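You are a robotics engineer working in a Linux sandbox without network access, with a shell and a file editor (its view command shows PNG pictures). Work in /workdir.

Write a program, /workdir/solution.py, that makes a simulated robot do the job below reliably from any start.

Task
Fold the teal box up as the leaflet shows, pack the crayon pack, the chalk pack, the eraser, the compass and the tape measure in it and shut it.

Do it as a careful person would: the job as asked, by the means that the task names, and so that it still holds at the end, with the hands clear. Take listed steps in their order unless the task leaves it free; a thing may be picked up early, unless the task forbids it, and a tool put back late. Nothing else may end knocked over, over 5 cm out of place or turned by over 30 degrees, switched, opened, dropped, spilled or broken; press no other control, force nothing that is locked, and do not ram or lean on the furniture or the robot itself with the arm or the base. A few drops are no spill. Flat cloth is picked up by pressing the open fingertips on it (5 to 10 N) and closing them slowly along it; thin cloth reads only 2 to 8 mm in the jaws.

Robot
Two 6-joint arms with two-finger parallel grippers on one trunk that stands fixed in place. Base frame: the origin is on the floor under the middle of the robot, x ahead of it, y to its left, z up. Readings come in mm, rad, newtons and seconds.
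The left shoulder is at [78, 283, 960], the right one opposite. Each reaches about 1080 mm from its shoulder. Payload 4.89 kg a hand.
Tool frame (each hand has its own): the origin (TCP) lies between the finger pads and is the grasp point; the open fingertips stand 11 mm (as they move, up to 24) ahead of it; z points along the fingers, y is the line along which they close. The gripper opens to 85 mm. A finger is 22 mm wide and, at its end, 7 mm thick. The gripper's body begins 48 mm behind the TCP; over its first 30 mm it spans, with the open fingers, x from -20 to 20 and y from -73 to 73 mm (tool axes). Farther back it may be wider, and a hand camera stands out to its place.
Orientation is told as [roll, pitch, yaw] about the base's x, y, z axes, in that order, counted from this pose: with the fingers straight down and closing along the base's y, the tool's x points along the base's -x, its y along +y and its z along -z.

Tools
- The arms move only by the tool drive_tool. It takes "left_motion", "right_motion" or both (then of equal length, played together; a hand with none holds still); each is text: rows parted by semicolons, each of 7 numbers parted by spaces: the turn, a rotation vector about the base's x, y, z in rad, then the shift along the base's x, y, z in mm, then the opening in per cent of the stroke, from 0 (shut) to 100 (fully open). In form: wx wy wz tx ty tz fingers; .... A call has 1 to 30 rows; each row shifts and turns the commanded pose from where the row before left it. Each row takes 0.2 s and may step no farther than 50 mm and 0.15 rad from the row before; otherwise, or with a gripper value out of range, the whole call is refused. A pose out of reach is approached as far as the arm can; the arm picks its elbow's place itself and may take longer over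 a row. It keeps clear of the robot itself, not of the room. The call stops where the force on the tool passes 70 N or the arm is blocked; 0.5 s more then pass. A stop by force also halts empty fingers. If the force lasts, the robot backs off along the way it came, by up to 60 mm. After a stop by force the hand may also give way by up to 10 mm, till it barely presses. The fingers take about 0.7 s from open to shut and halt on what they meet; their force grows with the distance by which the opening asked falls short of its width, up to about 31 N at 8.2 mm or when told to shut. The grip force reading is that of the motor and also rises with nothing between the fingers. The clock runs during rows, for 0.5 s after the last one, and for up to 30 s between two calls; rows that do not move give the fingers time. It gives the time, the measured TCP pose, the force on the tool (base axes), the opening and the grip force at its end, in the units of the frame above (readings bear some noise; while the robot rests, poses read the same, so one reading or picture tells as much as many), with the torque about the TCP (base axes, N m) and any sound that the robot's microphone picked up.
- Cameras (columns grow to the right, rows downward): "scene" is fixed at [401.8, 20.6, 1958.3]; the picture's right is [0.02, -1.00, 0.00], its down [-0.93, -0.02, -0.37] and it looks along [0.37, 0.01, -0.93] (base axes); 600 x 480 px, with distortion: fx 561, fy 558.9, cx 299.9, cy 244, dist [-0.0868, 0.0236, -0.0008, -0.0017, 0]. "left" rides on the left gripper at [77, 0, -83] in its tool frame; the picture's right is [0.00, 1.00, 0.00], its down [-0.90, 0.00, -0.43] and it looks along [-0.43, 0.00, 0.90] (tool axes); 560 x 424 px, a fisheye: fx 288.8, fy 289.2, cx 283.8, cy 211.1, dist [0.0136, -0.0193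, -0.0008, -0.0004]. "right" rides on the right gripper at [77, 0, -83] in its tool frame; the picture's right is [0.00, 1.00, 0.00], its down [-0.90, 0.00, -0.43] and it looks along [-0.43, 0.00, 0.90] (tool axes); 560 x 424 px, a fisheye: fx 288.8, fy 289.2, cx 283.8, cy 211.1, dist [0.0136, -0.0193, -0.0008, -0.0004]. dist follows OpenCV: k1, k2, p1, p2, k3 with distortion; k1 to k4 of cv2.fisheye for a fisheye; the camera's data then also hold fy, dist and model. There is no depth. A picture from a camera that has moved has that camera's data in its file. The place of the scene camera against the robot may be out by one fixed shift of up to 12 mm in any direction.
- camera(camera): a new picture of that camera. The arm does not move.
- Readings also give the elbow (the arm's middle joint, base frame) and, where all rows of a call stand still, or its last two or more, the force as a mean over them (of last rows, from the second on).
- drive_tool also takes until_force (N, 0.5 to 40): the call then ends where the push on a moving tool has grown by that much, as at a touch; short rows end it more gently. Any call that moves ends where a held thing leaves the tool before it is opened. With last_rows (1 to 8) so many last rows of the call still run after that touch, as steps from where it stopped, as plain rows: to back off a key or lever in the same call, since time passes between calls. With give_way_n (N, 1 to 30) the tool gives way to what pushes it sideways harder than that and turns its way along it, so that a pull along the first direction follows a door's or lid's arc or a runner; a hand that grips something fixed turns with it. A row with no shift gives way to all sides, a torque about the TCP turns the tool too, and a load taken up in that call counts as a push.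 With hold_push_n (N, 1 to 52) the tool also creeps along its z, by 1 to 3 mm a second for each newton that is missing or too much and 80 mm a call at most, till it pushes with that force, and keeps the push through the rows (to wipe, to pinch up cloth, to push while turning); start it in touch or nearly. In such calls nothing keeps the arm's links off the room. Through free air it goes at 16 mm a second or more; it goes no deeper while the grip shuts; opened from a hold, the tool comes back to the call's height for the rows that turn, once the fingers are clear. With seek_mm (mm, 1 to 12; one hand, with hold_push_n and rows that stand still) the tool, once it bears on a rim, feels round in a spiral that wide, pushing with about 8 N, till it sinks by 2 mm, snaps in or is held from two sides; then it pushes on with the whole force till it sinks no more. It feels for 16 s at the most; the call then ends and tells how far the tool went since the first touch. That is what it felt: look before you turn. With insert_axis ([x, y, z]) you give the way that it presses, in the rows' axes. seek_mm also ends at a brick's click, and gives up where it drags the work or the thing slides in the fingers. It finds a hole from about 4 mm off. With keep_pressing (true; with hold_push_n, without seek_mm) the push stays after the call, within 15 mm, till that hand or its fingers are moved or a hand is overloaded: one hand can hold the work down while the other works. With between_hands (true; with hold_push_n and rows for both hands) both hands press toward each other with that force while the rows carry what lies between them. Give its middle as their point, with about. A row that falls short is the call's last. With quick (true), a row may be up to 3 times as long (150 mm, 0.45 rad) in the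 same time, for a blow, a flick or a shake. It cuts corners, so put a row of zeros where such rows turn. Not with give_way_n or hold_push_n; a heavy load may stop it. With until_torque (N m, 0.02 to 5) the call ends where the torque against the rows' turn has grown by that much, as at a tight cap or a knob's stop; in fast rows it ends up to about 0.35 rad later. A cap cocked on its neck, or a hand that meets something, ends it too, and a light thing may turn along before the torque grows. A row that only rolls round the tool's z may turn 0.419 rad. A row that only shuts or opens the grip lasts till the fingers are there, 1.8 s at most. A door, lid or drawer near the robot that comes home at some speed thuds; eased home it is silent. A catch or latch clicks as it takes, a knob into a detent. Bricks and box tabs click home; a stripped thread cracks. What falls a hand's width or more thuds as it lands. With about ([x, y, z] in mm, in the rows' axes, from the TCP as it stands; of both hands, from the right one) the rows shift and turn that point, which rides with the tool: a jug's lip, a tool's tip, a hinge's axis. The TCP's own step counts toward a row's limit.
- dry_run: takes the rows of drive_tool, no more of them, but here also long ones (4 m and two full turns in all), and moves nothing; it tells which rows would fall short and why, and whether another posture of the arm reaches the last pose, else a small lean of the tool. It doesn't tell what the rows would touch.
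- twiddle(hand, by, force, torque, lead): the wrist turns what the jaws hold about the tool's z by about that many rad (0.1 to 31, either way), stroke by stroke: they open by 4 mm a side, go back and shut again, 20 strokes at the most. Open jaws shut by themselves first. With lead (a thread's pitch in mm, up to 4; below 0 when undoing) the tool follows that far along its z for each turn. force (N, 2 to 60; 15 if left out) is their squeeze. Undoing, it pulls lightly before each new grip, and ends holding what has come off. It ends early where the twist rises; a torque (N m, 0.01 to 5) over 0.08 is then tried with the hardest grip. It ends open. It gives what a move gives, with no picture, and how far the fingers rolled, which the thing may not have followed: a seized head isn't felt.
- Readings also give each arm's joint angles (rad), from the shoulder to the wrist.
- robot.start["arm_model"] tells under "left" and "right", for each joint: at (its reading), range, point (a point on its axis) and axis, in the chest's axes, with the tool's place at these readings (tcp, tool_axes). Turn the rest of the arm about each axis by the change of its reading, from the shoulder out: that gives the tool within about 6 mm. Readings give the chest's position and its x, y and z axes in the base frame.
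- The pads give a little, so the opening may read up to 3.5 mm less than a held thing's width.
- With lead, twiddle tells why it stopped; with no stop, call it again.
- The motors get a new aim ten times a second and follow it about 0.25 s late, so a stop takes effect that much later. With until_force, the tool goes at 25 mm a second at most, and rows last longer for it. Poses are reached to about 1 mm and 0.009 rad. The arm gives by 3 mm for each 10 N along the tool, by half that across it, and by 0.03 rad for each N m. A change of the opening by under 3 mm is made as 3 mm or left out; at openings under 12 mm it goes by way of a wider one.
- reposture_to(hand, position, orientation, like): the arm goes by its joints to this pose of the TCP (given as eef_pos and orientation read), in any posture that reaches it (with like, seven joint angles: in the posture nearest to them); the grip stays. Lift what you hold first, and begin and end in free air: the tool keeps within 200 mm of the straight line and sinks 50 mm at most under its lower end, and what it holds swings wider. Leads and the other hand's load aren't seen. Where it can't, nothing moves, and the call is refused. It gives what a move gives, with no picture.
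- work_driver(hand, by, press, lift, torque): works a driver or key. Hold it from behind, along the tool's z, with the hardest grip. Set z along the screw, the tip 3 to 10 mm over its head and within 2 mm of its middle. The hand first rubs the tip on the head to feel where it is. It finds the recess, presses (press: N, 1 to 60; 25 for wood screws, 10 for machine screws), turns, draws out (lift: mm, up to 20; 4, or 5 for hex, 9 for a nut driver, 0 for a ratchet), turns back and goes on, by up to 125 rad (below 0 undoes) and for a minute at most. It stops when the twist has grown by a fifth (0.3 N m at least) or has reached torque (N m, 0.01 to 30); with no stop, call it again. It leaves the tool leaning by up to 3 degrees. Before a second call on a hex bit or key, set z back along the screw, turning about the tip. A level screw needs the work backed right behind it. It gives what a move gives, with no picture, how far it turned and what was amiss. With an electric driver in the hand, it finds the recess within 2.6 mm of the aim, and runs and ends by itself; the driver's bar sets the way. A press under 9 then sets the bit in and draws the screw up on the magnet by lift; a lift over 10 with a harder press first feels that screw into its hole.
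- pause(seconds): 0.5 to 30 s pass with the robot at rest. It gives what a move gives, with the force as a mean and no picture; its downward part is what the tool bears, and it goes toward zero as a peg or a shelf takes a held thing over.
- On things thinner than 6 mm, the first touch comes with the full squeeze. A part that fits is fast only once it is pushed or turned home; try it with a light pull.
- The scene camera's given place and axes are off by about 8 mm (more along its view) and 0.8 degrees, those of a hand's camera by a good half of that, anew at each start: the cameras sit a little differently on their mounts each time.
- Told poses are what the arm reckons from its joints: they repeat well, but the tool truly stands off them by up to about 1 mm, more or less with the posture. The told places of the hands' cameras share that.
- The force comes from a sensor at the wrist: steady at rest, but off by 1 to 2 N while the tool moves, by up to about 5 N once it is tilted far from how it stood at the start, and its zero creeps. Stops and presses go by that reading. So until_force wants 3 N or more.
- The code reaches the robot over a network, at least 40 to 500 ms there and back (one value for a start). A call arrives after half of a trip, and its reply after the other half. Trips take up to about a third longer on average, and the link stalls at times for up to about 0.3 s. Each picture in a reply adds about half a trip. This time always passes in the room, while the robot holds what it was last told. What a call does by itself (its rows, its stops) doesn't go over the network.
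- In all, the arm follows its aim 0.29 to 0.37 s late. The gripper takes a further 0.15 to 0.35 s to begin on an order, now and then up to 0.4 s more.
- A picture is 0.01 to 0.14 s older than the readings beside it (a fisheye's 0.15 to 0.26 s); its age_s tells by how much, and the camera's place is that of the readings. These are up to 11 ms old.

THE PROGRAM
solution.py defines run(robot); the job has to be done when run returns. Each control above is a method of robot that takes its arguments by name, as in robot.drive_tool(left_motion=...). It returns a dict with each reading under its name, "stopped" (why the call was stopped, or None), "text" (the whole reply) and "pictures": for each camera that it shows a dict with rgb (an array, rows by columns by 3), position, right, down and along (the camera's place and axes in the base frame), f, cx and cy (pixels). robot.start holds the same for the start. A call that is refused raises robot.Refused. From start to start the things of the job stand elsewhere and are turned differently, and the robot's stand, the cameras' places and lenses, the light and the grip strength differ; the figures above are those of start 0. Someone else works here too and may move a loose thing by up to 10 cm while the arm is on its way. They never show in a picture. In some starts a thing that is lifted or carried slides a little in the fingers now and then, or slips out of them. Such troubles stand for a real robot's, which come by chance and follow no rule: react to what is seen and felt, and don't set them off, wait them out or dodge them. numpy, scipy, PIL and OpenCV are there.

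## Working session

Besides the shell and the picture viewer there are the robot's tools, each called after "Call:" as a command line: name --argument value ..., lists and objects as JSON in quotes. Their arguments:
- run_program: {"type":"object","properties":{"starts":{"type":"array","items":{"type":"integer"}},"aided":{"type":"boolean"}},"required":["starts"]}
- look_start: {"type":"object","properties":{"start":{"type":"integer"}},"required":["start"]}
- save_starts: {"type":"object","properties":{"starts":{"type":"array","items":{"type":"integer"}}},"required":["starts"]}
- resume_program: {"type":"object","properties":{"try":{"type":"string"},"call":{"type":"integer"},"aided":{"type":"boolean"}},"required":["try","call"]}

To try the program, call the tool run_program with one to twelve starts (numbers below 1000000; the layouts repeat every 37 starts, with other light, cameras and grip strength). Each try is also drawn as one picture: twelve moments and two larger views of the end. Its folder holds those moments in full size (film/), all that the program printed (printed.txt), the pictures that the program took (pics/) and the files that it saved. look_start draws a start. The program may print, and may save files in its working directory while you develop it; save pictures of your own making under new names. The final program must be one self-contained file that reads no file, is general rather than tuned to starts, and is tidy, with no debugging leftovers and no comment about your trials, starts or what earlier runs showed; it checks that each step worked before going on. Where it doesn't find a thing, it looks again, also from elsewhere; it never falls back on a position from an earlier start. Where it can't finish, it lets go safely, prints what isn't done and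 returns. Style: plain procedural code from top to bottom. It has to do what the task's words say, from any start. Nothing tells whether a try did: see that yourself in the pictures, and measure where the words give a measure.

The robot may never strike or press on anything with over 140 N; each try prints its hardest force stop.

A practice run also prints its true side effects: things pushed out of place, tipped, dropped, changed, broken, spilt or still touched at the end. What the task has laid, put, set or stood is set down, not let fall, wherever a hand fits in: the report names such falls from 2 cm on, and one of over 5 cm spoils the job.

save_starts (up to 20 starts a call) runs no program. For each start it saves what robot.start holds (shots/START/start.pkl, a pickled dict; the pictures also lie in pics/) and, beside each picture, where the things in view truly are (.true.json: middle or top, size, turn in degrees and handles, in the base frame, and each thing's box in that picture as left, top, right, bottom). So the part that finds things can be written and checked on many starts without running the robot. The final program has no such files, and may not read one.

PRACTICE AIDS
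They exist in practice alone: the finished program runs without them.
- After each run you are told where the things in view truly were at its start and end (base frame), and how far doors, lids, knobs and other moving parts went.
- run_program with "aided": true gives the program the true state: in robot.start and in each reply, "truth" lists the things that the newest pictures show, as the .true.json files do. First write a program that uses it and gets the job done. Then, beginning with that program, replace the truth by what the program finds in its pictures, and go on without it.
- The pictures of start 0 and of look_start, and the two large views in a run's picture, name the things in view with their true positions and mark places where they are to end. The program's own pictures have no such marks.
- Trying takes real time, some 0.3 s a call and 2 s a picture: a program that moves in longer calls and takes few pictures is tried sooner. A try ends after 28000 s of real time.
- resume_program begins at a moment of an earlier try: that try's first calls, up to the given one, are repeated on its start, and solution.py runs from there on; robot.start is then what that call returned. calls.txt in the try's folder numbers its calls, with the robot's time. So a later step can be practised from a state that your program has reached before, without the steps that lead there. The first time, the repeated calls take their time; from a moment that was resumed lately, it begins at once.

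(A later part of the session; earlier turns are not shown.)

Call:
run_program --starts '[0,1,3,4,6,7,8,10,11,12,13,14]' --aided true

```text
start 0: the program ran to its end; ended at 673 s after 291 calls; force stops 0; side effects: kit tape was dropped, not set down; kit crayons was dropped, not set down; kit eraser was dropped, not set down; crayon pack was let fall 13 cm into its place; eraser was let fall 7 cm into its place; tape measure was let fall 4 cm into its place; picture: runs/061_start0/film.png
truly, at the start (base frame, mm): teal box middle [842.0, 27.0, 741.0], turned 31.0 degrees; crayon pack middle [929.0, 495.0, 749.0], turned 7.0 degrees; teal box inside top [841.0, 29.0, 743.0], turned 31.0 degrees; chalk pack middle [896.0, 356.0, 750.0], turned 9.0 degrees; eraser middle [905.0, -220.0, 748.0], turned -157.0 degrees; compass middle [943.0, -292.0, 748.0], turned 55.0 degrees; tape measure middle [814.0, -341.0, 749.0], turned 179.0 degrees; teal box lid flap middle [695.0, 274.0, 741.0], turned to 0.0 degrees (shut 90.0, open 0.0); teal box right lid wing middle [839.0, 258.0, 741.0], turned to 0.0 degrees (shut 90.0, open 0.0); teal box lid middle [741.0, 196.0, 741.0], turned to -0.0 degrees (shut 90.0, open 0.0); teal box left lid wing middle [641.0, 139.0, 741.0], turned to 0.0 degrees (shut 90.0, open 0.0); teal box right back ear middle [898.0, 178.0, 741.0], turned to 0.0 degrees (shut 90.0, open 0.0); teal box back wall middle [790.0, 114.0, 741.0], turned to -0.0 degrees (shut 90.0, open 0.0); teal box left back ear middle [683.0, 49.0, 741.0], turned to 0.0 degrees (shut 90.0, open 0.0)
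truly, at the end (base frame, mm): teal box middle [763.0, 14.0, 762.0], turned -10.0 degrees; crayon pack middle [813.0, 196.0, 752.0], turned 1.0 degrees; teal box inside top [763.0, 16.0, 763.0], turned -10.0 degrees; chalk pack middle [946.0, 269.0, 750.0], turned 13.0 degrees; eraser middle [753.0, -123.0, 748.0], turned -8.0 degrees; compass middle [811.0, 44.0, 762.0], turned 121.0 degrees; tape measure middle [849.0, -178.0, 749.0], turned -179.0 degrees; teal box left lid wing middle [704.0, 224.0, 760.0], turned to 95.4 degrees (shut 90.0, open 0.0)
truly, parts that move: teal box lid flap turns from 90 (shut) to 0 (open) degrees: 0 at the start, 0 to 91.2 on the way, 45 at the end; teal box right lid wing turns from 90 (shut) to 0 (open) degrees: 0 at the start, 0 to 161.1 on the way, 95.7 at the end; teal box lid turns from 90 (shut) to 0 (open) degrees: -0 at the start, -1.5 to 3.5 on the way, -1.5 at the end; teal box left lid wing turns from 90 (shut) to 0 (open) degrees: 0 at the start, -4 to 160.3 on the way, 95.4 at the end; teal box right back ear turns from 90 (shut) to 0 (open) degrees: 0 at the start, -39.4 to 147.6 on the way, 84.5 at the end; teal box back wall turns from 90 (shut) to 0 (open) degrees: -0 at the start, -0.7 to 64.3 on the way, 17.6 at the end; teal box left back ear turns from 90 (shut) to 0 (open) degrees: 0 at the start, -35.5 to 150.5 on the way, 86.4 at the end; teal box left side turns from 90 (shut) to 0 (open) degrees: 0 at the start, -3.1 to 148.4 on the way, 90.2 at the end

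start 1: the program ran to its end; ended at 676 s after 314 calls; force stops 0; side effects: kit eraser was dropped, not set down; kit crayons was dropped, not set down; crayon pack was let fall 6 cm into its place; chalk pack was let fall 4 cm into its place; eraser was let fall 14 cm into its place; picture: runs/061_start1/film.png
truly, at the start (base frame, mm): teal box middle [757.0, 161.0, 741.0], turned 167.0 degrees; crayon pack middle [825.0, 525.0, 749.0], turned -99.0 degrees; teal box inside top [756.0, 159.0, 743.0], turned 167.0 degrees; chalk pack middle [751.0, 432.0, 750.0], turned 9.0 degrees; eraser middle [909.0, -176.0, 748.0], turned -11.0 degrees; compass middle [835.0, -229.0, 748.0], turned -98.0 degrees; tape measure middle [680.0, -302.0, 749.0], turned -136.0 degrees; teal box right front ear middle [658.0, 290.0, 741.0], turned to -0.0 degrees (shut 90.0, open 0.0); teal box right side middle [634.0, 190.0, 741.0], turned to 0.0 degrees (shut 90.0, open 0.0); teal box front wall middle [780.0, 259.0, 741.0], turned to -0.0 degrees (shut 90.0, open 0.0); teal box right back ear middle [611.0, 92.0, 741.0], turned to 0.0 degrees (shut 90.0, open 0.0); teal box wall top middle [786.0, 286.0, 741.0], turned to -0.0 degrees (shut 90.0, open 0.0); teal box inner wall middle [792.0, 312.0, 741.0], turned to 0.0 degrees (shut 90.0, open 0.0); teal box back wall middle [733.0, 63.0, 741.0], turned to -0.0 degrees (shut 90.0, open 0.0); teal box lid flap middle [690.0, -119.0, 741.0], turned to 0.0 degrees (shut 90.0, open 0.0); teal box right lid wing middle [598.0, -6.0, 741.0], turned to 0.0 degrees (shut 90.0, open 0.0)
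truly, at the end (base frame, mm): teal box middle [768.0, 128.0, 741.0], turned -180.0 degrees; crayon pack middle [808.0, 143.0, 752.0], turned -169.0 degrees; teal box inside top [768.0, 127.0, 743.0], turned -180.0 degrees; chalk pack middle [796.0, 180.0, 761.0], turned 4.0 degrees; eraser middle [931.0, -154.0, 748.0], turned 129.0 degrees; compass middle [725.0, 93.0, 751.0], turned -23.0 degrees; tape measure middle [726.0, 153.0, 752.0], turned -61.0 degrees
truly, parts that move: teal box right front ear turns from 90 (shut) to 0 (open) degrees: -0 at the start, -42.9 to 150.8 on the way, 89.6 at the end; teal box right side turns from 90 (shut) to 0 (open) degrees: 0 at the start, 0 to 150.2 on the way, 90.5 at the end; teal box front wall turns from 90 (shut) to 0 (open) degrees: -0 at the start, -0.2 to 90.7 on the way, 89.4 at the end; teal box right back ear turns from 90 (shut) to 0 (open) degrees: 0 at the start, -42.8 to 150.3 on the way, 85.8 at the end; teal box wall top turns from 90 (shut) to 0 (open) degrees: -0 at the start, -0 to 95 on the way, 92.5 at the end; teal box inner wall turns from 90 (shut) to 0 (open) degrees: 0 at the start, 0 to 139 on the way, 86.7 at the end; teal box back wall turns from 90 (shut) to 0 (open) degrees: -0 at the start, -0.5 to 66.1 on the way, 25.1 at the end; teal box lid flap turns from 90 (shut) to 0 (open) degrees: 0 at the start, 0 to 92.8 on the way, 45.9 at the end

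start 3: the program ran to its end; ended at 722 s after 306 calls; force stops 0; side effects: kit compass was dropped, not set down; kit tape was dropped, not set down; kit chalk was dropped, not set down; kit crayons was dropped, not set down; kit eraser was dropped, not set down; crayon pack was let fall 14 cm into its place; picture: runs/061_start3/film.png
truly, at the start (base frame, mm): teal box middle [812.0, -67.0, 741.0], turned 0.0 degrees; crayon pack middle [844.0, 332.0, 749.0], turned 158.0 degrees; teal box inside top [812.0, -66.0, 743.0], turned 0.0 degrees; chalk pack middle [738.0, 352.0, 750.0], turned -94.0 degrees; eraser middle [911.0, -321.0, 748.0], turned -29.0 degrees; compass middle [814.0, -328.0, 748.0], turned 69.0 degrees; tape measure middle [950.0, -482.0, 749.0], turned -7.0 degrees; teal box left lid wing middle [698.0, 132.0, 741.0], turned to 0.0 degrees (shut 90.0, open 0.0); teal box left back ear middle [687.0, 33.0, 741.0], turned to 0.0 degrees (shut 90.0, open 0.0); teal box left front ear middle [686.0, -169.0, 741.0], turned to -0.0 degrees (shut 90.0, open 0.0); teal box inner wall middle [811.0, -223.0, 741.0], turned to -0.0 degrees (shut 90.0, open 0.0); teal box wall top middle [811.0, -196.0, 741.0], turned to -0.0 degrees (shut 90.0, open 0.0); teal box left side middle [686.0, -67.0, 741.0], turned to 0.0 degrees (shut 90.0, open 0.0); teal box front wall middle [811.0, -168.0, 741.0], turned to -0.0 degrees (shut 90.0, open 0.0); teal box lid middle [813.0, 129.0, 741.0], turned to 0.0 degrees (shut 90.0, open 0.0); teal box lid flap middle [813.0, 220.0, 741.0], turned to 0.0 degrees (shut 90.0, open 0.0)
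truly, at the end (base frame, mm): teal box middle [785.0, -49.0, 753.0], turned 0.0 degrees; crayon pack middle [853.0, 304.0, 749.0], turned -159.0 degrees; teal box inside top [785.0, -47.0, 754.0], turned 0.0 degrees; chalk pack middle [740.0, 173.0, 753.0], turned -50.0 degrees; eraser middle [809.0, -170.0, 748.0], turned -10.0 degrees; compass middle [824.0, -38.0, 761.0], turned 149.0 degrees; tape measure middle [951.0, -180.0, 749.0], turned 138.0 degrees
truly, parts that move: teal box left lid wing turns from 90 (shut) to 0 (open) degrees: 0 at the start, 0 to 159.5 on the way, 94.9 at the end; teal box left back ear turns from 90 (shut) to 0 (open) degrees: 0 at the start, -40.6 to 150.1 on the way, 86.2 at the end; teal box left front ear turns from 90 (shut) to 0 (open) degrees: -0 at the start, -40.7 to 152.2 on the way, 89.6 at the end; teal box inner wall turns from 90 (shut) to 0 (open) degrees: -0 at the start, -0 to 139 on the way, 92.8 at the end; teal box wall top turns from 90 (shut) to 0 (open) degrees: -0 at the start, -0 to 86.9 on the way, 86.3 at the end; teal box left side turns from 90 (shut) to 0 (open) degrees: 0 at the start, 0 to 149.6 on the way, 89.9 at the end; teal box front wall turns from 90 (shut) to 0 (open) degrees: -0 at the start, -0.2 to 90.7 on the way, 89.4 at the end; teal box lid turns from 90 (shut) to 0 (open) degrees: 0 at the start, -2.5 to 3.8 on the way, -2.5 at the end

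start 4: the program ran to its end; ended at 709 s after 301 calls; force stops 0; side effects: kit compass was dropped, not set down; kit chalk was dropped, not set down; kit crayons was dropped, not set down; kit eraser was dropped, not set down; crayon pack was let fall 10 cm into its place; chalk pack was let fall 11 cm into its place; picture: runs/061_start4/film.png
truly, at the start (base frame, mm): teal box middle [782.0, 26.0, 741.0], turned -7.0 degrees; crayon pack middle [870.0, 415.0, 749.0], turned -144.0 degrees; teal box inside top [783.0, 28.0, 743.0], turned -7.0 degrees; chalk pack middle [736.0, 429.0, 750.0], turned -171.0 degrees; eraser middle [711.0, -298.0, 748.0], turned -92.0 degrees; compass middle [789.0, -301.0, 748.0], turned -126.0 degrees; tape measure middle [798.0, -389.0, 749.0], turned -1.0 degrees; teal box left lid wing middle [692.0, 238.0, 741.0], turned to 0.0 degrees (shut 90.0, open 0.0); teal box lid middle [806.0, 221.0, 741.0], turned to 0.0 degrees (shut 90.0, open 0.0); teal box lid flap middle [817.0, 312.0, 741.0], turned to 0.0 degrees (shut 90.0, open 0.0); teal box left back ear middle [670.0, 141.0, 741.0], turned to 0.0 degrees (shut 90.0, open 0.0); teal box back wall middle [795.0, 126.0, 741.0], turned to -0.0 degrees (shut 90.0, open 0.0); teal box left side middle [658.0, 42.0, 741.0], turned to 0.0 degrees (shut 90.0, open 0.0); teal box right lid wing middle [921.0, 210.0, 741.0], turned to 0.0 degrees (shut 90.0, open 0.0); teal box left front ear middle [645.0, -60.0, 741.0], turned to -0.0 degrees (shut 90.0, open 0.0); teal box right back ear middle [919.0, 111.0, 741.0], turned to 0.0 degrees (shut 90.0, open 0.0)
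truly, at the end (base frame, mm): teal box middle [781.0, -30.0, 741.0], turned -1.0 degrees; crayon pack middle [766.0, 39.0, 772.0], turned 174.0 degrees; teal box inside top [781.0, -29.0, 743.0], turned -1.0 degrees; chalk pack middle [741.0, 149.0, 754.0], turned -169.0 degrees; eraser middle [734.0, -165.0, 748.0], turned -39.0 degrees; compass middle [805.0, -160.0, 748.0], turned -90.0 degrees; tape measure middle [824.0, -56.0, 752.0], turned 88.0 degrees
truly, parts that move: teal box left lid wing turns from 90 (shut) to 0 (open) degrees: 0 at the start, 0 to 160.9 on the way, 95.8 at the end; teal box lid turns from 90 (shut) to 0 (open) degrees: 0 at the start, -2.5 to 0.3 on the way, -2.5 at the end; teal box lid flap turns from 90 (shut) to 0 (open) degrees: 0 at the start, 0 to 89.1 on the way, 43.9 at the end; teal box left back ear turns from 90 (shut) to 0 (open) degrees: 0 at the start, -39 to 149.6 on the way, 82.7 at the end; teal box back wall turns from 90 (shut) to 0 (open) degrees: -0 at the start, -0.4 to 63.6 on the way, 1.9 at the end; teal box left side turns from 90 (shut) to 0 (open) degrees: 0 at the start, 0 to 149.2 on the way, 90.3 at the end; teal box right lid wing turns from 90 (shut) to 0 (open) degrees: 0 at the start, 0 to 161.1 on the way, 95.9 at the end; teal box left front ear turns from 90 (shut) to 0 (open) degrees: -0 at the start, -39 to 151.3 on the way, 89.6 at the end

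start 6: the program ran to its end; ended at 701 s after 311 calls; force stops 0; side effects: kit box lid is still touched; picture: runs/061_start6/film.png
truly, at the start (base frame, mm): teal box middle [793.0, -40.0, 741.0], turned 23.0 degrees; crayon pack middle [949.0, 448.0, 749.0], turned 108.0 degrees; teal box inside top [793.0, -39.0, 743.0], turned 23.0 degrees; chalk pack middle [731.0, 447.0, 750.0], turned -179.0 degrees; eraser middle [834.0, -279.0, 748.0], turned 164.0 degrees; compass middle [957.0, -254.0, 748.0], turned -172.0 degrees; tape measure middle [821.0, -354.0, 749.0], turned -135.0 degrees; teal box left front ear middle [718.0, -184.0, 741.0], turned to -0.0 degrees (shut 90.0, open 0.0); teal box lid flap middle [681.0, 224.0, 741.0], turned to 0.0 degrees (shut 90.0, open 0.0); teal box left lid wing middle [609.0, 98.0, 741.0], turned to 0.0 degrees (shut 90.0, open 0.0); teal box inner wall middle [854.0, -183.0, 741.0], turned to -0.0 degrees (shut 90.0, open 0.0); teal box left side middle [678.0, -89.0, 741.0], turned to 0.0 degrees (shut 90.0, open 0.0); teal box wall top middle [843.0, -158.0, 741.0], turned to -0.0 degrees (shut 90.0, open 0.0); teal box lid middle [716.0, 140.0, 741.0], turned to -0.0 degrees (shut 90.0, open 0.0); teal box front wall middle [833.0, -133.0, 741.0], turned to -0.0 degrees (shut 90.0, open 0.0); teal box left back ear middle [639.0, 3.0, 741.0], turned to 0.0 degrees (shut 90.0, open 0.0)
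truly, at the end (base frame, mm): teal box middle [784.0, -28.0, 742.0], turned 1.0 degrees; crayon pack middle [949.0, 448.0, 749.0], turned 108.0 degrees; teal box inside top [784.0, -26.0, 743.0], turned 1.0 degrees; chalk pack middle [731.0, 447.0, 750.0], turned -179.0 degrees; eraser middle [834.0, -279.0, 748.0], turned 164.0 degrees; compass middle [957.0, -254.0, 748.0], turned -172.0 degrees; tape measure middle [821.0, -354.0, 749.0], turned -135.0 degrees; teal box back wall middle [783.0, 73.0, 741.0], turned to -0.2 degrees (shut 90.0, open 0.0); teal box lid middle [782.0, 168.0, 741.0], turned to 0.2 degrees (shut 90.0, open 0.0); teal box left back ear middle [708.0, 47.0, 766.0], turned to 85.4 degrees (shut 90.0, open 0.0); teal box right back ear middle [858.0, 49.0, 766.0], turned to 83.6 degrees (shut 90.0, open 0.0); teal box right lid wing middle [877.0, 172.0, 760.0], turned to 95.9 degrees (shut 90.0, open 0.0); teal box left lid wing middle [666.0, 170.0, 742.0], turned to 0.8 degrees (shut 90.0, open 0.0); teal box lid flap middle [781.0, 259.0, 742.0], turned to 0.5 degrees (shut 90.0, open 0.0); teal box left side middle [682.0, -29.0, 766.0], turned to 88.9 degrees (shut 90.0, open 0.0); teal box right side middle [886.0, -27.0, 766.0], turned to 88.9 degrees (shut 90.0, open 0.0)
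truly, parts that move: teal box left front ear turns from 90 (shut) to 0 (open) degrees: -0 at the start, -31.3 to 151.6 on the way, 89.6 at the end; teal box lid flap turns from 90 (shut) to 0 (open) degrees: 0 at the start, 0 to 0.6 on the way, 0.5 at the end; teal box left lid wing turns from 90 (shut) to 0 (open) degrees: 0 at the start, 0 to 1.4 on the way, 0.8 at the end; teal box inner wall turns from 90 (shut) to 0 (open) degrees: -0 at the start, -0 to 136.1 on the way, 95.4 at the end; teal box left side turns from 90 (shut) to 0 (open) degrees: 0 at the start, 0 to 147.5 on the way, 88.9 at the end; teal box wall top turns from 90 (shut) to 0 (open) degrees: -0 at the start, -0 to 84.4 on the way, 83.7 at the end; teal box lid turns from 90 (shut) to 0 (open) degrees: -0 at the start, -0.3 to 0.2 on the way, 0.2 at the end; teal box front wall turns from 90 (shut) to 0 (open) degrees: -0 at the start, -0.2 to 90.7 on the way, 89.4 at the end
Stopped: the near wing does not keep its fold ['    fold(S.back, end + " wing", V * 212, 40.5, lean(S.back, 25), 92.5, 166.5 + 1.5 * su, 8, 270)', '    ~~~~^^^^^^^^^^^^^^^^^^^^^^^^^^^^^^^^^^^^^^^^^^^^^^^^^^^^^^^^^^^^^^^^^^^^^^^^^^^^^^^^^^^^^^^^', '  File "solution.py", line 707, in fold', '    raise Trouble(f"the {name} does not keep its fold")']

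start 7: the program ran to its end; ended at 640 s after 280 calls; force stops 0; side effects: kit tape was dropped, not set down; kit eraser was dropped, not set down; kit chalk was dropped, not set down; chalk pack was let fall 11 cm into its place; eraser was let fall 5 cm into its place; tape measure was let fall 3 cm into its place; picture: runs/061_start7/film.png
truly, at the start (base frame, mm): teal box middle [772.0, 40.0, 741.0], turned -3.0 degrees; crayon pack middle [912.0, 476.0, 749.0], turned -78.0 degrees; teal box inside top [772.0, 41.0, 743.0], turned -3.0 degrees; chalk pack middle [690.0, 422.0, 750.0], turned -120.0 degrees; eraser middle [763.0, -205.0, 748.0], turned 77.0 degrees; compass middle [911.0, -245.0, 748.0], turned -165.0 degrees; tape measure middle [791.0, -348.0, 749.0], turned -116.0 degrees; teal box left lid wing middle [669.0, 246.0, 741.0], turned to 0.0 degrees (shut 90.0, open 0.0); teal box left back ear middle [653.0, 147.0, 741.0], turned to 0.0 degrees (shut 90.0, open 0.0); teal box lid middle [784.0, 236.0, 741.0], turned to 0.0 degrees (shut 90.0, open 0.0); teal box lid flap middle [790.0, 326.0, 741.0], turned to 0.0 degrees (shut 90.0, open 0.0); teal box inner wall middle [763.0, -115.0, 741.0], turned to -0.0 degrees (shut 90.0, open 0.0); teal box left side middle [647.0, 47.0, 741.0], turned to 0.0 degrees (shut 90.0, open 0.0); teal box wall top middle [764.0, -88.0, 741.0], turned to -0.0 degrees (shut 90.0, open 0.0); teal box back wall middle [778.0, 140.0, 741.0], turned to -0.0 degrees (shut 90.0, open 0.0); teal box left front ear middle [641.0, -55.0, 741.0], turned to -0.0 degrees (shut 90.0, open 0.0)
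truly, at the end (base frame, mm): teal box middle [781.0, 48.0, 741.0], turned 0.0 degrees; crayon pack middle [848.0, 437.0, 749.0], turned -76.0 degrees; teal box inside top [781.0, 50.0, 743.0], turned 0.0 degrees; chalk pack middle [783.0, 104.0, 753.0], turned -1.0 degrees; eraser middle [782.0, -53.0, 753.0], turned 180.0 degrees; compass middle [917.0, -250.0, 748.0], turned -164.0 degrees; tape measure middle [746.0, 25.0, 752.0], turned 35.0 degrees; teal box left lid wing middle [686.0, 233.0, 803.0], turned to 95.9 degrees (shut 90.0, open 0.0); teal box lid flap middle [782.0, 311.0, 829.0], turned to 44.3 degrees (shut 90.0, open 0.0)
truly, parts that move: teal box left lid wing turns from 90 (shut) to 0 (open) degrees: 0 at the start, 0 to 161.1 on the way, 95.9 at the end; teal box left back ear turns from 90 (shut) to 0 (open) degrees: 0 at the start, -39.3 to 150.5 on the way, 86.3 at the end; teal box lid turns from 90 (shut) to 0 (open) degrees: 0 at the start, -0.3 to 1.3 on the way, 0.9 at the end; teal box lid flap turns from 90 (shut) to 0 (open) degrees: 0 at the start, 0 to 89.5 on the way, 44.3 at the end; teal box inner wall turns from 90 (shut) to 0 (open) degrees: -0 at the start, -0 to 139.1 on the way, 86.7 at the end; teal box left side turns from 90 (shut) to 0 (open) degrees: 0 at the start, 0 to 149.3 on the way, 90.2 at the end; teal box wall top turns from 90 (shut) to 0 (open) degrees: -0 at the start, -0 to 95.1 on the way, 92.5 at the end; teal box back wall turns from 90 (shut) to 0 (open) degrees: -0 at the start, -1 to 61.6 on the way, 20.8 at the end

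start 8: the program ran to its end; ended at 621 s after 287 calls; force stops 0; side effects: kit eraser was dropped, not set down; kit chalk was dropped, not set down; kit compass was dropped, not set down; chalk pack was let fall 12 cm into its place; eraser was let fall 6 cm into its place; compass was let fall 6 cm into its place; picture: runs/061_start8/film.png
truly, at the start (base frame, mm): teal box middle [794.0, 39.0, 741.0], turned -5.0 degrees; crayon pack middle [853.0, 498.0, 749.0], turned -7.0 degrees; teal box inside top [794.0, 40.0, 743.0], turned -5.0 degrees; chalk pack middle [727.0, 432.0, 750.0], turned 139.0 degrees; eraser middle [907.0, -188.0, 748.0], turned 141.0 degrees; compass middle [777.0, -226.0, 748.0], turned 142.0 degrees; tape measure middle [760.0, -332.0, 749.0], turned -139.0 degrees; teal box left lid wing middle [697.0, 248.0, 741.0], turned to 0.0 degrees (shut 90.0, open 0.0); teal box left back ear middle [678.0, 150.0, 741.0], turned to 0.0 degrees (shut 90.0, open 0.0); teal box left side middle [669.0, 50.0, 741.0], turned to 0.0 degrees (shut 90.0, open 0.0); teal box lid middle [812.0, 234.0, 741.0], turned to 0.0 degrees (shut 90.0, open 0.0); teal box left front ear middle [660.0, -52.0, 741.0], turned to -0.0 degrees (shut 90.0, open 0.0); teal box back wall middle [803.0, 139.0, 741.0], turned to -0.0 degrees (shut 90.0, open 0.0); teal box lid flap middle [820.0, 325.0, 741.0], turned to 0.0 degrees (shut 90.0, open 0.0); teal box inner wall middle [780.0, -116.0, 741.0], turned to -0.0 degrees (shut 90.0, open 0.0); teal box wall top middle [782.0, -89.0, 741.0], turned to -0.0 degrees (shut 90.0, open 0.0)
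truly, at the end (base frame, mm): teal box middle [782.0, 28.0, 741.0], turned -1.0 degrees; crayon pack middle [810.0, 524.0, 749.0], turned -6.0 degrees; teal box inside top [782.0, 30.0, 743.0], turned -1.0 degrees; chalk pack middle [788.0, 133.0, 761.0], turned 165.0 degrees; eraser middle [828.0, -10.0, 751.0], turned 179.0 degrees; compass middle [753.0, -92.0, 748.0], turned 170.0 degrees; tape measure middle [740.0, 0.0, 752.0], turned -50.0 degrees; teal box left lid wing middle [691.0, 222.0, 788.0], turned to 94.6 degrees (shut 90.0, open 0.0)
truly, parts that move: teal box left lid wing turns from 90 (shut) to 0 (open) degrees: 0 at the start, 0 to 159.2 on the way, 94.6 at the end; teal box left back ear turns from 90 (shut) to 0 (open) degrees: 0 at the start, -36.2 to 146.4 on the way, 83.3 at the end; teal box left side turns from 90 (shut) to 0 (open) degrees: 0 at the start, 0 to 148.6 on the way, 89.5 at the end; teal box lid turns from 90 (shut) to 0 (open) degrees: 0 at the start, -1.9 to 0.2 on the way, -1.9 at the end; teal box left front ear turns from 90 (shut) to 0 (open) degrees: -0 at the start, -36.3 to 151.2 on the way, 89.6 at the end; teal box back wall turns from 90 (shut) to 0 (open) degrees: -0 at the start, -1 to 62.8 on the way, 14.8 at the end; teal box lid flap turns from 90 (shut) to 0 (open) degrees: 0 at the start, 0 to 89.5 on the way, 44 at the end; teal box inner wall turns from 90 (shut) to 0 (open) degrees: -0 at the start, -0 to 137.6 on the way, 86.5 at the end

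start 10: the program ran to its end; ended at 635 s after 288 calls; force stops 0; side effects: kit crayons was dropped, not set down; kit chalk was dropped, not set down; kit eraser was dropped, not set down; kit tape was dropped, not set down; crayon pack was let fall 12 cm into its place; chalk pack was let fall 11 cm into its place; picture: runs/061_start10/film.png
truly, at the start (base frame, mm): teal box middle [833.0, 74.0, 741.0], turned 21.0 degrees; crayon pack middle [871.0, 562.0, 749.0], turned 162.0 degrees; teal box inside top [832.0, 76.0, 743.0], turned 21.0 degrees; chalk pack middle [881.0, 440.0, 750.0], turned 7.0 degrees; eraser middle [706.0, -174.0, 748.0], turned 123.0 degrees; compass middle [877.0, -382.0, 748.0], turned 99.0 degrees; tape measure middle [899.0, -176.0, 749.0], turned 72.0 degrees; teal box left front ear middle [751.0, -66.0, 741.0], turned to -0.0 degrees (shut 90.0, open 0.0); teal box left side middle [715.0, 30.0, 741.0], turned to 0.0 degrees (shut 90.0, open 0.0); teal box left back ear middle [680.0, 123.0, 741.0], turned to 0.0 degrees (shut 90.0, open 0.0); teal box wall top middle [878.0, -46.0, 741.0], turned to -0.0 degrees (shut 90.0, open 0.0); teal box inner wall middle [887.0, -71.0, 741.0], turned to -0.0 degrees (shut 90.0, open 0.0); teal box front wall middle [868.0, -20.0, 741.0], turned to -0.0 degrees (shut 90.0, open 0.0)
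truly, at the end (base frame, mm): teal box middle [782.0, 76.0, 763.0], turned -1.0 degrees; crayon pack middle [832.0, 326.0, 762.0], turned -155.0 degrees; teal box inside top [782.0, 78.0, 764.0], turned -1.0 degrees; chalk pack middle [841.0, 249.0, 773.0], turned -7.0 degrees; eraser middle [798.0, -16.0, 748.0], turned 177.0 degrees; compass middle [739.0, 132.0, 757.0], turned -173.0 degrees; tape measure middle [837.0, -74.0, 749.0], turned 120.0 degrees; teal box left lid wing middle [690.0, 274.0, 760.0], turned to 95.9 degrees (shut 90.0, open 0.0)
truly, parts that move: teal box left front ear turns from 90 (shut) to 0 (open) degrees: -0 at the start, -46.2 to 152.8 on the way, 89.6 at the end; teal box left side turns from 90 (shut) to 0 (open) degrees: 0 at the start, 0 to 151 on the way, 90 at the end; teal box left back ear turns from 90 (shut) to 0 (open) degrees: 0 at the start, -46.1 to 149.5 on the way, 82.6 at the end; teal box wall top turns from 90 (shut) to 0 (open) degrees: -0 at the start, -0 to 95 on the way, 92.7 at the end; teal box inner wall turns from 90 (shut) to 0 (open) degrees: -0 at the start, -0 to 140.2 on the way, 86.4 at the end; teal box front wall turns from 90 (shut) to 0 (open) degrees: -0 at the start, -0.2 to 90.7 on the way, 89.4 at the end; teal box left lid wing turns from 90 (shut) to 0 (open) degrees: 0 at the start, 0 to 161.2 on the way, 95.9 at the end; teal box lid flap turns from 90 (shut) to 0 (open) degrees: 0 at the start, 0 to 90.3 on the way, 35.7 at the end

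start 11: the program ran to its end; ended at 684 s after 302 calls; force stops 0; side effects: kit tape was dropped, not set down; kit eraser was dropped, not set down; kit crayons was dropped, not set down; kit compass was dropped, not set down; kit chalk was dropped, not set down; crayon pack was let fall 13 cm into its place; picture: runs/061_start11/film.png
truly, at the start (base frame, mm): teal box middle [760.0, -20.0, 741.0], turned -9.0 degrees; crayon pack middle [856.0, 426.0, 749.0], turned -106.0 degrees; teal box inside top [760.0, -18.0, 743.0], turned -9.0 degrees; chalk pack middle [751.0, 361.0, 750.0], turned 177.0 degrees; eraser middle [767.0, -315.0, 748.0], turned 44.0 degrees; compass middle [808.0, -407.0, 748.0], turned 86.0 degrees; tape measure middle [905.0, -232.0, 749.0], turned -60.0 degrees; teal box inner wall middle [736.0, -173.0, 741.0], turned to -0.0 degrees (shut 90.0, open 0.0); teal box left lid wing middle [676.0, 194.0, 741.0], turned to 0.0 degrees (shut 90.0, open 0.0); teal box wall top middle [740.0, -147.0, 741.0], turned to -0.0 degrees (shut 90.0, open 0.0); teal box left back ear middle [651.0, 98.0, 741.0], turned to 0.0 degrees (shut 90.0, open 0.0); teal box front wall middle [744.0, -120.0, 741.0], turned to -0.0 degrees (shut 90.0, open 0.0); teal box left front ear middle [620.0, -102.0, 741.0], turned to -0.0 degrees (shut 90.0, open 0.0); teal box lid middle [789.0, 174.0, 741.0], turned to 0.0 degrees (shut 90.0, open 0.0); teal box lid flap middle [803.0, 264.0, 741.0], turned to 0.0 degrees (shut 90.0, open 0.0); teal box right front ear middle [868.0, -140.0, 741.0], turned to -0.0 degrees (shut 90.0, open 0.0)
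truly, at the end (base frame, mm): teal box middle [771.0, -34.0, 741.0], turned -1.0 degrees; crayon pack middle [762.0, 118.0, 753.0], turned -160.0 degrees; teal box inside top [771.0, -32.0, 743.0], turned -1.0 degrees; chalk pack middle [743.0, 195.0, 753.0], turned 177.0 degrees; eraser middle [724.0, -127.0, 753.0], turned 180.0 degrees; compass middle [814.0, -59.0, 751.0], turned -150.0 degrees; tape measure middle [959.0, -145.0, 752.0], turned -74.0 degrees; teal box left lid wing middle [678.0, 167.0, 760.0], turned to 95.6 degrees (shut 90.0, open 0.0)
truly, parts that move: teal box inner wall turns from 90 (shut) to 0 (open) degrees: -0 at the start, -0 to 135.9 on the way, 86.3 at the end; teal box left lid wing turns from 90 (shut) to 0 (open) degrees: 0 at the start, 0 to 160.6 on the way, 95.6 at the end; teal box wall top turns from 90 (shut) to 0 (open) degrees: -0 at the start, -0 to 94.8 on the way, 92.9 at the end; teal box left back ear turns from 90 (shut) to 0 (open) degrees: 0 at the start, -39.5 to 147.9 on the way, 84.6 at the end; teal box front wall turns from 90 (shut) to 0 (open) degrees: -0 at the start, -0.2 to 90.7 on the way, 89.4 at the end; teal box left front ear turns from 90 (shut) to 0 (open) degrees: -0 at the start, -39.5 to 149.9 on the way, 89.6 at the end; teal box lid turns from 90 (shut) to 0 (open) degrees: 0 at the start, -2.3 to 3.4 on the way, -2.2 at the end; teal box lid flap turns from 90 (shut) to 0 (open) degrees: 0 at the start, 0 to 86.8 on the way, 42.6 at the end

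start 12: the program ran to its end; ended at 649 s after 304 calls; force stops 0; side effects: kit eraser was dropped, not set down; kit compass was dropped, not set down; kit chalk was dropped, not set down; kit tape was dropped, not set down; kit crayons was dropped, not set down; crayon pack was let fall 13 cm into its place; picture: runs/061_start12/film.png
truly, at the start (base frame, mm): teal box middle [758.0, -63.0, 741.0], turned -2.0 degrees; crayon pack middle [749.0, 420.0, 749.0], turned 14.0 degrees; teal box inside top [758.0, -61.0, 743.0], turned -2.0 degrees; chalk pack middle [786.0, 318.0, 750.0], turned -123.0 degrees; eraser middle [860.0, -424.0, 748.0], turned 168.0 degrees; compass middle [809.0, -337.0, 748.0], turned -22.0 degrees; tape measure middle [673.0, -312.0, 749.0], turned -57.0 degrees; teal box left lid wing middle [648.0, 140.0, 741.0], turned to 0.0 degrees (shut 90.0, open 0.0); teal box inner wall middle [753.0, -218.0, 741.0], turned to -0.0 degrees (shut 90.0, open 0.0); teal box left back ear middle [635.0, 41.0, 741.0], turned to 0.0 degrees (shut 90.0, open 0.0); teal box wall top middle [754.0, -191.0, 741.0], turned to -0.0 degrees (shut 90.0, open 0.0); teal box front wall middle [755.0, -164.0, 741.0], turned to -0.0 degrees (shut 90.0, open 0.0); teal box left front ear middle [629.0, -162.0, 741.0], turned to -0.0 degrees (shut 90.0, open 0.0); teal box left side middle [632.0, -59.0, 741.0], turned to 0.0 degrees (shut 90.0, open 0.0); teal box lid middle [763.0, 133.0, 741.0], turned to 0.0 degrees (shut 90.0, open 0.0); teal box right front ear middle [880.0, -169.0, 741.0], turned to -0.0 degrees (shut 90.0, open 0.0)
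truly, at the end (base frame, mm): teal box middle [770.0, -84.0, 741.0], turned -1.0 degrees; crayon pack middle [732.0, -71.0, 752.0], turned -17.0 degrees; teal box inside top [770.0, -83.0, 743.0], turned -1.0 degrees; chalk pack middle [743.0, -22.0, 771.0], turned -165.0 degrees; eraser middle [759.0, -178.0, 767.0], turned 177.0 degrees; compass middle [812.0, -92.0, 751.0], turned 48.0 degrees; tape measure middle [757.0, -197.0, 749.0], turned -31.0 degrees
truly, parts that move: teal box left lid wing turns from 90 (shut) to 0 (open) degrees: 0 at the start, 0 to 160.1 on the way, 95.1 at the end; teal box inner wall turns from 90 (shut) to 0 (open) degrees: -0 at the start, -0 to 138 on the way, 86.4 at the end; teal box left back ear turns from 90 (shut) to 0 (open) degrees: 0 at the start, -44.5 to 149.4 on the way, 83.6 at the end; teal box wall top turns from 90 (shut) to 0 (open) degrees: -0 at the start, -0 to 95 on the way, 92.7 at the end; teal box front wall turns from 90 (shut) to 0 (open) degrees: -0 at the start, -0.2 to 90.7 on the way, 89.4 at the end; teal box left front ear turns from 90 (shut) to 0 (open) degrees: -0 at the start, -44.5 to 151.1 on the way, 89.6 at the end; teal box left side turns from 90 (shut) to 0 (open) degrees: 0 at the start, 0 to 150.6 on the way, 90.1 at the end; teal box lid turns from 90 (shut) to 0 (open) degrees: 0 at the start, -0.6 to 3.3 on the way, -0.6 at the end

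start 13: the program ran to its end; ended at 712 s after 337 calls; force stops 0; side effects: kit tape was dropped, not set down; kit chalk was dropped, not set down; kit eraser was dropped, not set down; chalk pack was let fall 14 cm into its place; eraser was let fall 7 cm into its place; compass was let fall 4 cm into its place; picture: runs/061_start13/film.png
truly, at the start (base frame, mm): teal box middle [802.0, -86.0, 741.0], turned -15.0 degrees; crayon pack middle [840.0, 432.0, 749.0], turned 133.0 degrees; teal box inside top [802.0, -84.0, 743.0], turned -15.0 degrees; chalk pack middle [702.0, 296.0, 750.0], turned 61.0 degrees; eraser middle [782.0, -374.0, 748.0], turned -37.0 degrees; compass middle [961.0, -472.0, 748.0], turned 77.0 degrees; tape measure middle [923.0, -298.0, 749.0], turned 31.0 degrees; teal box left back ear middle [708.0, 44.0, 741.0], turned to 0.0 degrees (shut 90.0, open 0.0); teal box left lid wing middle [744.0, 137.0, 741.0], turned to 0.0 degrees (shut 90.0, open 0.0); teal box left side middle [681.0, -52.0, 741.0], turned to 0.0 degrees (shut 90.0, open 0.0); teal box left front ear middle [654.0, -151.0, 741.0], turned to -0.0 degrees (shut 90.0, open 0.0); teal box back wall middle [829.0, 12.0, 741.0], turned to -0.0 degrees (shut 90.0, open 0.0); teal box lid middle [854.0, 104.0, 741.0], turned to 0.0 degrees (shut 90.0, open 0.0); teal box inner wall middle [761.0, -235.0, 741.0], turned to -0.0 degrees (shut 90.0, open 0.0); teal box wall top middle [768.0, -209.0, 741.0], turned to -0.0 degrees (shut 90.0, open 0.0); teal box lid flap middle [879.0, 191.0, 741.0], turned to 0.0 degrees (shut 90.0, open 0.0)
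truly, at the end (base frame, mm): teal box middle [778.0, -82.0, 741.0], turned -1.0 degrees; crayon pack middle [839.0, 432.0, 749.0], turned 133.0 degrees; teal box inside top [779.0, -81.0, 743.0], turned -1.0 degrees; chalk pack middle [708.0, 242.0, 750.0], turned 74.0 degrees; eraser middle [755.0, -184.0, 748.0], turned -9.0 degrees; compass middle [960.0, -471.0, 748.0], turned 79.0 degrees; tape measure middle [847.0, -223.0, 749.0], turned -85.0 degrees
truly, parts that move: teal box left back ear turns from 90 (shut) to 0 (open) degrees: 0 at the start, -37.5 to 149.5 on the way, 85.3 at the end; teal box left lid wing turns from 90 (shut) to 0 (open) degrees: 0 at the start, 0 to 160.7 on the way, 95.6 at the end; teal box left side turns from 90 (shut) to 0 (open) degrees: 0 at the start, 0 to 148.9 on the way, 90.3 at the end; teal box left front ear turns from 90 (shut) to 0 (open) degrees: -0 at the start, -37.5 to 151 on the way, 89.6 at the end; teal box back wall turns from 90 (shut) to 0 (open) degrees: -0 at the start, -0.3 to 65.3 on the way, 25.6 at the end; teal box lid turns from 90 (shut) to 0 (open) degrees: 0 at the start, -0.3 to 0.7 on the way, -0.3 at the end; teal box inner wall turns from 90 (shut) to 0 (open) degrees: -0 at the start, -0 to 139.7 on the way, 86.6 at the end; teal box wall top turns from 90 (shut) to 0 (open) degrees: -0 at the start, -0 to 95.1 on the way, 92.6 at the end

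start 14: the program ran to its end; ended at 622 s after 279 calls; force stops 0; side effects: kit crayons was dropped, not set down; kit chalk was dropped, not set down; kit eraser was dropped, not set down; kit compass was dropped, not set down; crayon pack was let fall 14 cm into its place; chalk pack was let fall 8 cm into its place; picture: runs/061_start14/film.png
truly, at the start (base frame, mm): teal box middle [767.0, 144.0, 741.0], turned -9.0 degrees; crayon pack middle [866.0, 533.0, 749.0], turned -82.0 degrees; teal box inside top [767.0, 145.0, 743.0], turned -9.0 degrees; chalk pack middle [720.0, 542.0, 750.0], turned 71.0 degrees; eraser middle [723.0, -141.0, 748.0], turned 16.0 degrees; compass middle [912.0, -263.0, 748.0], turned -17.0 degrees; tape measure middle [699.0, -221.0, 749.0], turned -101.0 degrees; teal box left lid wing middle [685.0, 359.0, 741.0], turned to 0.0 degrees (shut 90.0, open 0.0); teal box left front ear middle [627.0, 63.0, 741.0], turned to -0.0 degrees (shut 90.0, open 0.0); teal box left back ear middle [659.0, 263.0, 741.0], turned to 0.0 degrees (shut 90.0, open 0.0); teal box inner wall middle [742.0, -9.0, 741.0], turned to -0.0 degrees (shut 90.0, open 0.0); teal box lid middle [798.0, 338.0, 741.0], turned to 0.0 degrees (shut 90.0, open 0.0); teal box lid flap middle [813.0, 427.0, 741.0], turned to 0.0 degrees (shut 90.0, open 0.0); teal box wall top middle [746.0, 17.0, 741.0], turned to -0.0 degrees (shut 90.0, open 0.0); teal box front wall middle [751.0, 44.0, 741.0], turned to -0.0 degrees (shut 90.0, open 0.0); teal box back wall middle [783.0, 243.0, 741.0], turned to -0.0 degrees (shut 90.0, open 0.0)
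truly, at the end (base frame, mm): teal box middle [761.0, 109.0, 741.0], turned -1.0 degrees; crayon pack middle [853.0, 457.0, 749.0], turned -43.0 degrees; teal box inside top [761.0, 111.0, 743.0], turned -1.0 degrees; chalk pack middle [778.0, 228.0, 755.0], turned 21.0 degrees; eraser middle [760.0, -28.0, 748.0], turned 8.0 degrees; compass middle [750.0, 79.0, 751.0], turned 54.0 degrees; tape measure middle [699.0, -221.0, 749.0], turned -101.0 degrees; teal box left lid wing middle [668.0, 309.0, 764.0], turned to 93.8 degrees (shut 90.0, open 0.0); teal box lid flap middle [765.0, 393.0, 760.0], turned to 35.5 degrees (shut 90.0, open 0.0); teal box left back ear middle [688.0, 186.0, 766.0], turned to 85.1 degrees (shut 90.0, open 0.0)
truly, parts that move: teal box left lid wing turns from 90 (shut) to 0 (open) degrees: 0 at the start, 0 to 157.8 on the way, 93.8 at the end; teal box left front ear turns from 90 (shut) to 0 (open) degrees: -0 at the start, -41.3 to 152.8 on the way, 89.6 at the end; teal box left back ear turns from 90 (shut) to 0 (open) degrees: 0 at the start, -41.3 to 148.7 on the way, 85.1 at the end; teal box inner wall turns from 90 (shut) to 0 (open) degrees: -0 at the start, -0 to 136 on the way, 86.7 at the end; teal box lid turns from 90 (shut) to 0 (open) degrees: 0 at the start, -2.6 to 0.8 on the way, -1.5 at the end; teal box lid flap turns from 90 (shut) to 0 (open) degrees: 0 at the start, 0 to 89.9 on the way, 35.5 at the end; teal box wall top turns from 90 (shut) to 0 (open) degrees: -0 at the start, -0 to 93.6 on the way, 92.4 at the end; teal box front wall turns from 90 (shut) to 0 (open) degrees: -0 at the start, -0.2 to 90.7 on the way, 89.4 at the end
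```

```bash
cd /workdir; for s in 0 1 3 4 7 8 10 11 12 13 14; do echo == $s; grep -E "^(DROP|TROUBLE|  !!)" runs/061_start$s/log.txt | sed -e 's/array//; s/  */ /g' | cut -c1-150; done; echo; grep -E "failed" runs/061*/log.txt | cut -c1-60 | tr '\n' ' '
```

```text
== 0
DROP tape measure [226, 228, 230] vd -85 h 93 moving False (([ 66.7, -161.2, 9. ]), -179.0, 180, [740.0, 759.0]) =89 top=93 in=86
DROP crayon pack [257, 259, 261] vd 184 h 165 moving True (([ 18. , 189.9, 12. ]), 11.0, 0, [743.0, 761.0]) p=93 in=86 bw=18
DROP eraser [284, 286, 288] vd -52 h 93 moving False (([ -29.4, -108.7, 8. ]), -8.0, 180, [740.0, 757.0]) =93 in=87 lid=-2
== 1
DROP crayon pack [272, 274, 276] vd -14 h 93 moving False (([ 39. , -16.4, 12. ]), -169.0, 0, [743.0, 761.0]) =89 top=92 in=87
DROP chalk pack [289, 291, 293] vd -29 h 93 moving True (([ 28.1, -52.2, 21. ]), 4.0, 90, [743.0, 779.0]) =89 top=92 in=87
DROP eraser [307, 309, 311] vd 218 h 166 moving True (([161.8, 281.6, 8. ]), 129.0, 180, [740.0, 757.0]) =46 bw=25 lid=-1
== 3
DROP tape measure [227, 229, 231] vd -92 h 93 moving True (([ 167.3, -130.5, 9. ]), 138.0, 180, [740.0, 759.0]) =89 top=86 in=93
DROP compass [245, 247, 249] vd 4 h 93 moving False (([40.2, 8. , 11. ]), 148.0, 0, [743.0, 760.0]) =89 top=86 in=93
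DROP crayon pack [264, 266, 268] vd 287 h 164 moving False (([ 68.2, 352.9, 9. ]), -159.0, 180, [740.0, 758.0]) =86 bw=25 lid=-1
DROP chalk pack [281, 283, 285] vd 196 h 159 moving True (([-45. , 222.7, 13. ]), -50.0, 1, [743.0, 764.0]) =86 bw=10 lid=-2
DROP eraser [299, 301, 303] vd -105 h 93 moving True (([ 24.8, -126.7, 8. ]), -10.0, 0, [740.0, 757.0]) =89 top=86 in=93
== 4
DROP compass [239, 241, 243] vd -111 h 93 moving True (([ 25.1, -132.2, 8. ]), -90.0, 0, [740.0, 757.0]) =89 top=93 in=86
DROP crayon pack [258, 260, 262] vd 82 h 162 moving False (([-16.7, 65.8, 33. ]), 175.0, 26, [743.0, 803.0]) p=93 in=86 bw=23
DROP chalk pack [276, 278, 280] vd 176 h 152 moving False (([-42.1, 176.8, 14. ]), -169.0, 1, [744.0, 764.0]) p=93 bw=2 lid=-2
DROP eraser [294, 296, 298] vd -100 h 93 moving True (([ -44.5, -137. , 8. ]), -39.0, 0, [740.0, 757.0]) =89 top=93 in=86
== 7
DROP tape measure [214, 216, 218] vd -40 h 93 moving True (([-33.8, -24.3, 12. ]), 35.0, 180, [743.0, 762.0]) =89 top=92 in=87
DROP compass [232, 234, 236] vd -78 h 93 moving True (([ 139.2, -297.9, 8. ]), -164.0, 0, [740.0, 757.0]) =89 top=92 in=87
DROP chalk pack [255, 257, 259] vd 73 h 160 moving False (([ 2.9, 53.7, 13. ]), -1.0, 0, [743.0, 763.0]) p=92 in=87 bw=21
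DROP eraser [273, 275, 277] vd -68 h 93 moving True (([ 3.3, -101.7, 13. ]), 180.0, 90, [740.0, 766.0]) =89 top=92 in=87
== 8
DROP compass [236, 238, 240] vd -79 h 93 moving False (([ -26.4, -122.9, 8. ]), 170.0, 180, [740.0, 757.0]) =89 top=93 in=86
DROP chalk pack [261, 263, 265] vd 106 h 158 moving True (([ 3.9, 101.9, 21. ]), 165.0, 15, [744.0, 778.0]) =86 bw=15 lid=-2
DROP eraser [280, 282, 284] vd -69 h 93 moving False (([ 46.6, -38.4, 11. ]), 179.0, 180, [743.0, 760.0]) =89 top=93 in=86
== 10
DROP tape measure [214, 216, 218] vd -91 h 93 moving True (([ 61.7, -134.9, 9. ]), 120.0, 0, [740.0, 759.0]) =89 top=93 in=86
DROP crayon pack [245, 247, 249] vd 199 h 159 moving True (([ 47.4, 248.8, 22. ]), -158.0, 13, [743.0, 781.0]) =86 bw=18 lid=-2
DROP chalk pack [262, 264, 266] vd 152 h 159 moving True (([ 56.9, 171. , 33. ]), -8.0, 30, [743.0, 802.0]) =86 bw=17 lid=-1
DROP eraser [281, 283, 285] vd -71 h 93 moving False (([ 20.7, -79.8, 8. ]), 177.0, 0, [740.0, 757.0]) =89 top=93 in=86
== 11
DROP tape measure [223, 225, 227] vd -93 h 93 moving True (([ 189.8, -109.5, 12. ]), -74.0, 174, [739.0, 764.0]) =89 top=93 in=86
DROP compass [240, 242, 244] vd -45 h 93 moving True (([ 43.1, -27.3, 11. ]), -150.0, 180, [743.0, 760.0]) =89 top=93 in=86
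DROP crayon pack [258, 260, 262] vd 178 h 162 moving True (([-12. , 149.8, 18. ]), -160.0, 3, [747.0, 769.0]) p=93 bw=6 lid=-2
DROP chalk pack [276, 278, 280] vd 228 h 95 moving False (([-31.8, 226.8, 13. ]), 177.0, 1, [743.0, 764.0]) p=93 bw=2 lid=-2
DROP eraser [295, 297, 299] vd -81 h 93 moving False (([-46.3, -95.1, 13. ]), 180.0, 90, [740.0, 766.0]) =89 top=93 in=86
== 12
DROP tape measure [225, 227, 229] vd -69 h 93 moving True (([ -11.8, -113. , 9. ]), -31.0, 0, [740.0, 759.0]) =89 top=93 in=86
DROP compass [242, 244, 246] vd 21 h 93 moving True (([42.4, -9.7, 11. ]), 48.0, 0, [743.0, 760.0]) =89 top=93 in=86
DROP crayon pack [260, 262, 264] vd 57 h 161 moving True (([-38. , 10.7, 12. ]), -17.0, 180, [743.0, 761.0]) p=93 in=86 bw=24
DROP chalk pack [278, 280, 282] vd 63 h 155 moving False (([-27.8, 60. , 31. ]), -165.0, 37, [743.0, 799.0]) p=93 in=86 bw=24
DROP eraser [297, 299, 301] vd -96 h 103 moving False (([ -9.7, -96. , 27. ]), 177.0, 0, [759.0, 776.0]) =89 top=93 in=86
== 13
DROP tape measure [257, 259, 261] vd -39 h 93 moving True (([ 71.4, -139.5, 9. ]), -85.0, 180, [740.0, 759.0]) =89 top=93 in=87
DROP compass [275, 277, 279] vd -102 h 93 moving True (([ 186.3, -386.7, 8. ]), 79.0, 0, [740.0, 757.0]) =89 top=93 in=87
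DROP crayon pack [294, 296, 298] vd 299 h 162 moving True (([ 56.1, 514.3, 9. ]), 133.0, 0, [740.0, 758.0]) =44 top=93 bw=26
DROP chalk pack [311, 313, 315] vd 294 h 164 moving True (([-72.7, 324.1, 10. ]), 74.0, 0, [740.0, 760.0]) =44 top=93 bw=26
DROP eraser [330, 332, 334] vd -102 h 93 moving False (([ -20.8, -101.6, 8. ]), -9.0, 0, [740.0, 757.0]) =89 top=93 in=87
== 14
TROUBLE the tape measure was not found
DROP compass [219, 221, 223] vd -11 h 93 moving True (([-10.5, -31.1, 11. ]), 54.0, 0, [743.0, 760.0]) p=92 in=87 bw=26
DROP crayon pack [237, 239, 241] vd 257 h 163 moving True (([ 87.2, 347.8, 9. ]), -43.0, 0, [740.0, 758.0]) =92 bw=12 lid=-3
DROP chalk pack [254, 256, 258] vd 86 h 112 moving True (([ 15.4, 117.4, 15. ]), 21.0, 3, [744.0, 767.0]) n=87 bw=3 lid=-2
DROP eraser [272, 274, 276] vd -104 h 93 moving True (([ 1.1, -137.9, 8. ]), 8.0, 0, [740.0, 757.0]) =89 top=92 in=87

runs/061_start0/log.txt:LOOK 257 failed runs/061_start0/log.txt:LOOK 284 failed runs/061_start10/log.txt:LOOK 245 failed runs/061_start10/log.txt:LOOK 262 failed runs/061_start10/log.txt:LOOK 281 failed 
```

```bash
cd /workdir; dev/h 061 6 "STAGE 3" 1 60 190 | sed -e 's/ \(Fs\|Ns\|Ffe\|Nfe\|Fbe\|Nbe\|fw\|top\|in\|bw\|lid\)=[-0-9/]*//g' | sed -n 16,50p
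```

```text
LOOK 250 531s fold:704 (781,-26,1.3) /86 Fw=95
 m251 535s pry:661 l[-153 223 29] F[1 -1 -0] Fw=96 
 m252 536s pry:663 l[-153 223 23] F[1 -1 0. ] Fw=96 
 m253 538s pry:665 l[-147 223 21] F[-20 0.8 6 ] Fw=96 
 m254 540s pry:672 l[-126 222 47] F[0 -1 -0] Fw=96 Nw=1 flap=1 
 m255 542s pry:673 l[-155 222 55] F[1 -1 -0] Fw=96 Nw=1 flap=1 
 m256 544s fold:698 l[-16 275 238] F[0 -1 -1] Fw=96 Nw=1 flap=1 
LOOK 257 544s fold:698 (782,-27,0.6) Fw=95 Nw=21/1
 m258 551s bend:685 l[-76 222 36] F[1 -1 -0] Fw=96 
 m260 563s bend:687 l[-145 222 110] F[0 -1 -1] Fw=96 Nw=1 
 m261 565s fold:704 l[-17 273 239] F[-0 -1 -1] Fw=96 Nw=1 
LOOK 262 565s fold:704 (782,-28,0.5) /86 Fw=95 Nw=3/1
 m263 568s pry:661 l[-153 221 30] F[1 -1 -0] Fw=96 Nw=1 
 m264 570s pry:663 l[-154 222 23] F[1 -1 -0] Fw=96 Nw=1 
 m265 572s pry:665 l[-150 222 21] F[-30 2.2 6] Fw=96 Nw=1 
 m266 574s pry:672 l[-127 222 48] F[1 -1 -1 ] Fw=96 Nw=1 
 m267 575s pry:673 l[-156 221 55] F[2 -0 -0] Fw=96 Nw=1 
 m268 578s fold:698 l[-17 274 239] F[-0 -1 -1] Fw=96 Nw=1 
LOOK 269 578s fold:698 (782,-27,0.6) Fw=95 Nw=21/1
 m270 585s bend:685 l[-76 221 36] F[1 -1 -0] Fw=96 Nw=1 
 m272 596s bend:687 l[-145 221 109] F[1 -1 -1] Fw=96 Nw=1 
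 m273 599s fold:704 l[-17 272 239] F[0 -1 -1] Fw=96 Nw=1 
LOOK 274 599s fold:704 (782,-27,0.5) /85 Fw=95 Nw=3/1
 m275 602s pry:661 l[-154 222 29] F[1 -1 -0] Fw=96 Nw=1 
 m276 603s pry:663 l[-154 222 22] F[1 -1 -0] Fw=96 Nw=1 
 m277 605s pry:665 l[-150 222 21] F[-30 1.9 9 ] Fw=96 Nw=1 
 m278 608s pry:672 l[-127 223 47] F[1 -1 -0] Fw=96 Nw=1 
 m279 609s pry:673 l[-156 222 54] F[1 -1 -0] Fw=96 Nw=1 
 m280 612s fold:698 l[-16 273 239] F[0 -1 -0] Fw=96 Nw=1 
LOOK 281 612s fold:698 (782,-28,0.6) /85 Fw=95 Nw=21/1
 m282 618s bend:685 l[-76 221 36 ] F[1 -1 -0] Fw=96 Nw=1 
 m284 630s bend:687 l[-145 222 109] F[1 -1 -1 ] Fw=96 Nw=1 
 m285 632s fold:704 l[-16 273 238] F[0 -1 -1 ] Fw=96 Nw=1 
LOOK 286 632s fold:704 (782,-27,0.5) /85 Fw=95 Nw=2
 m287 636s pry:661 l[-154 221 30] F[1 -1 -0] Fw=96 Nw=1 
```

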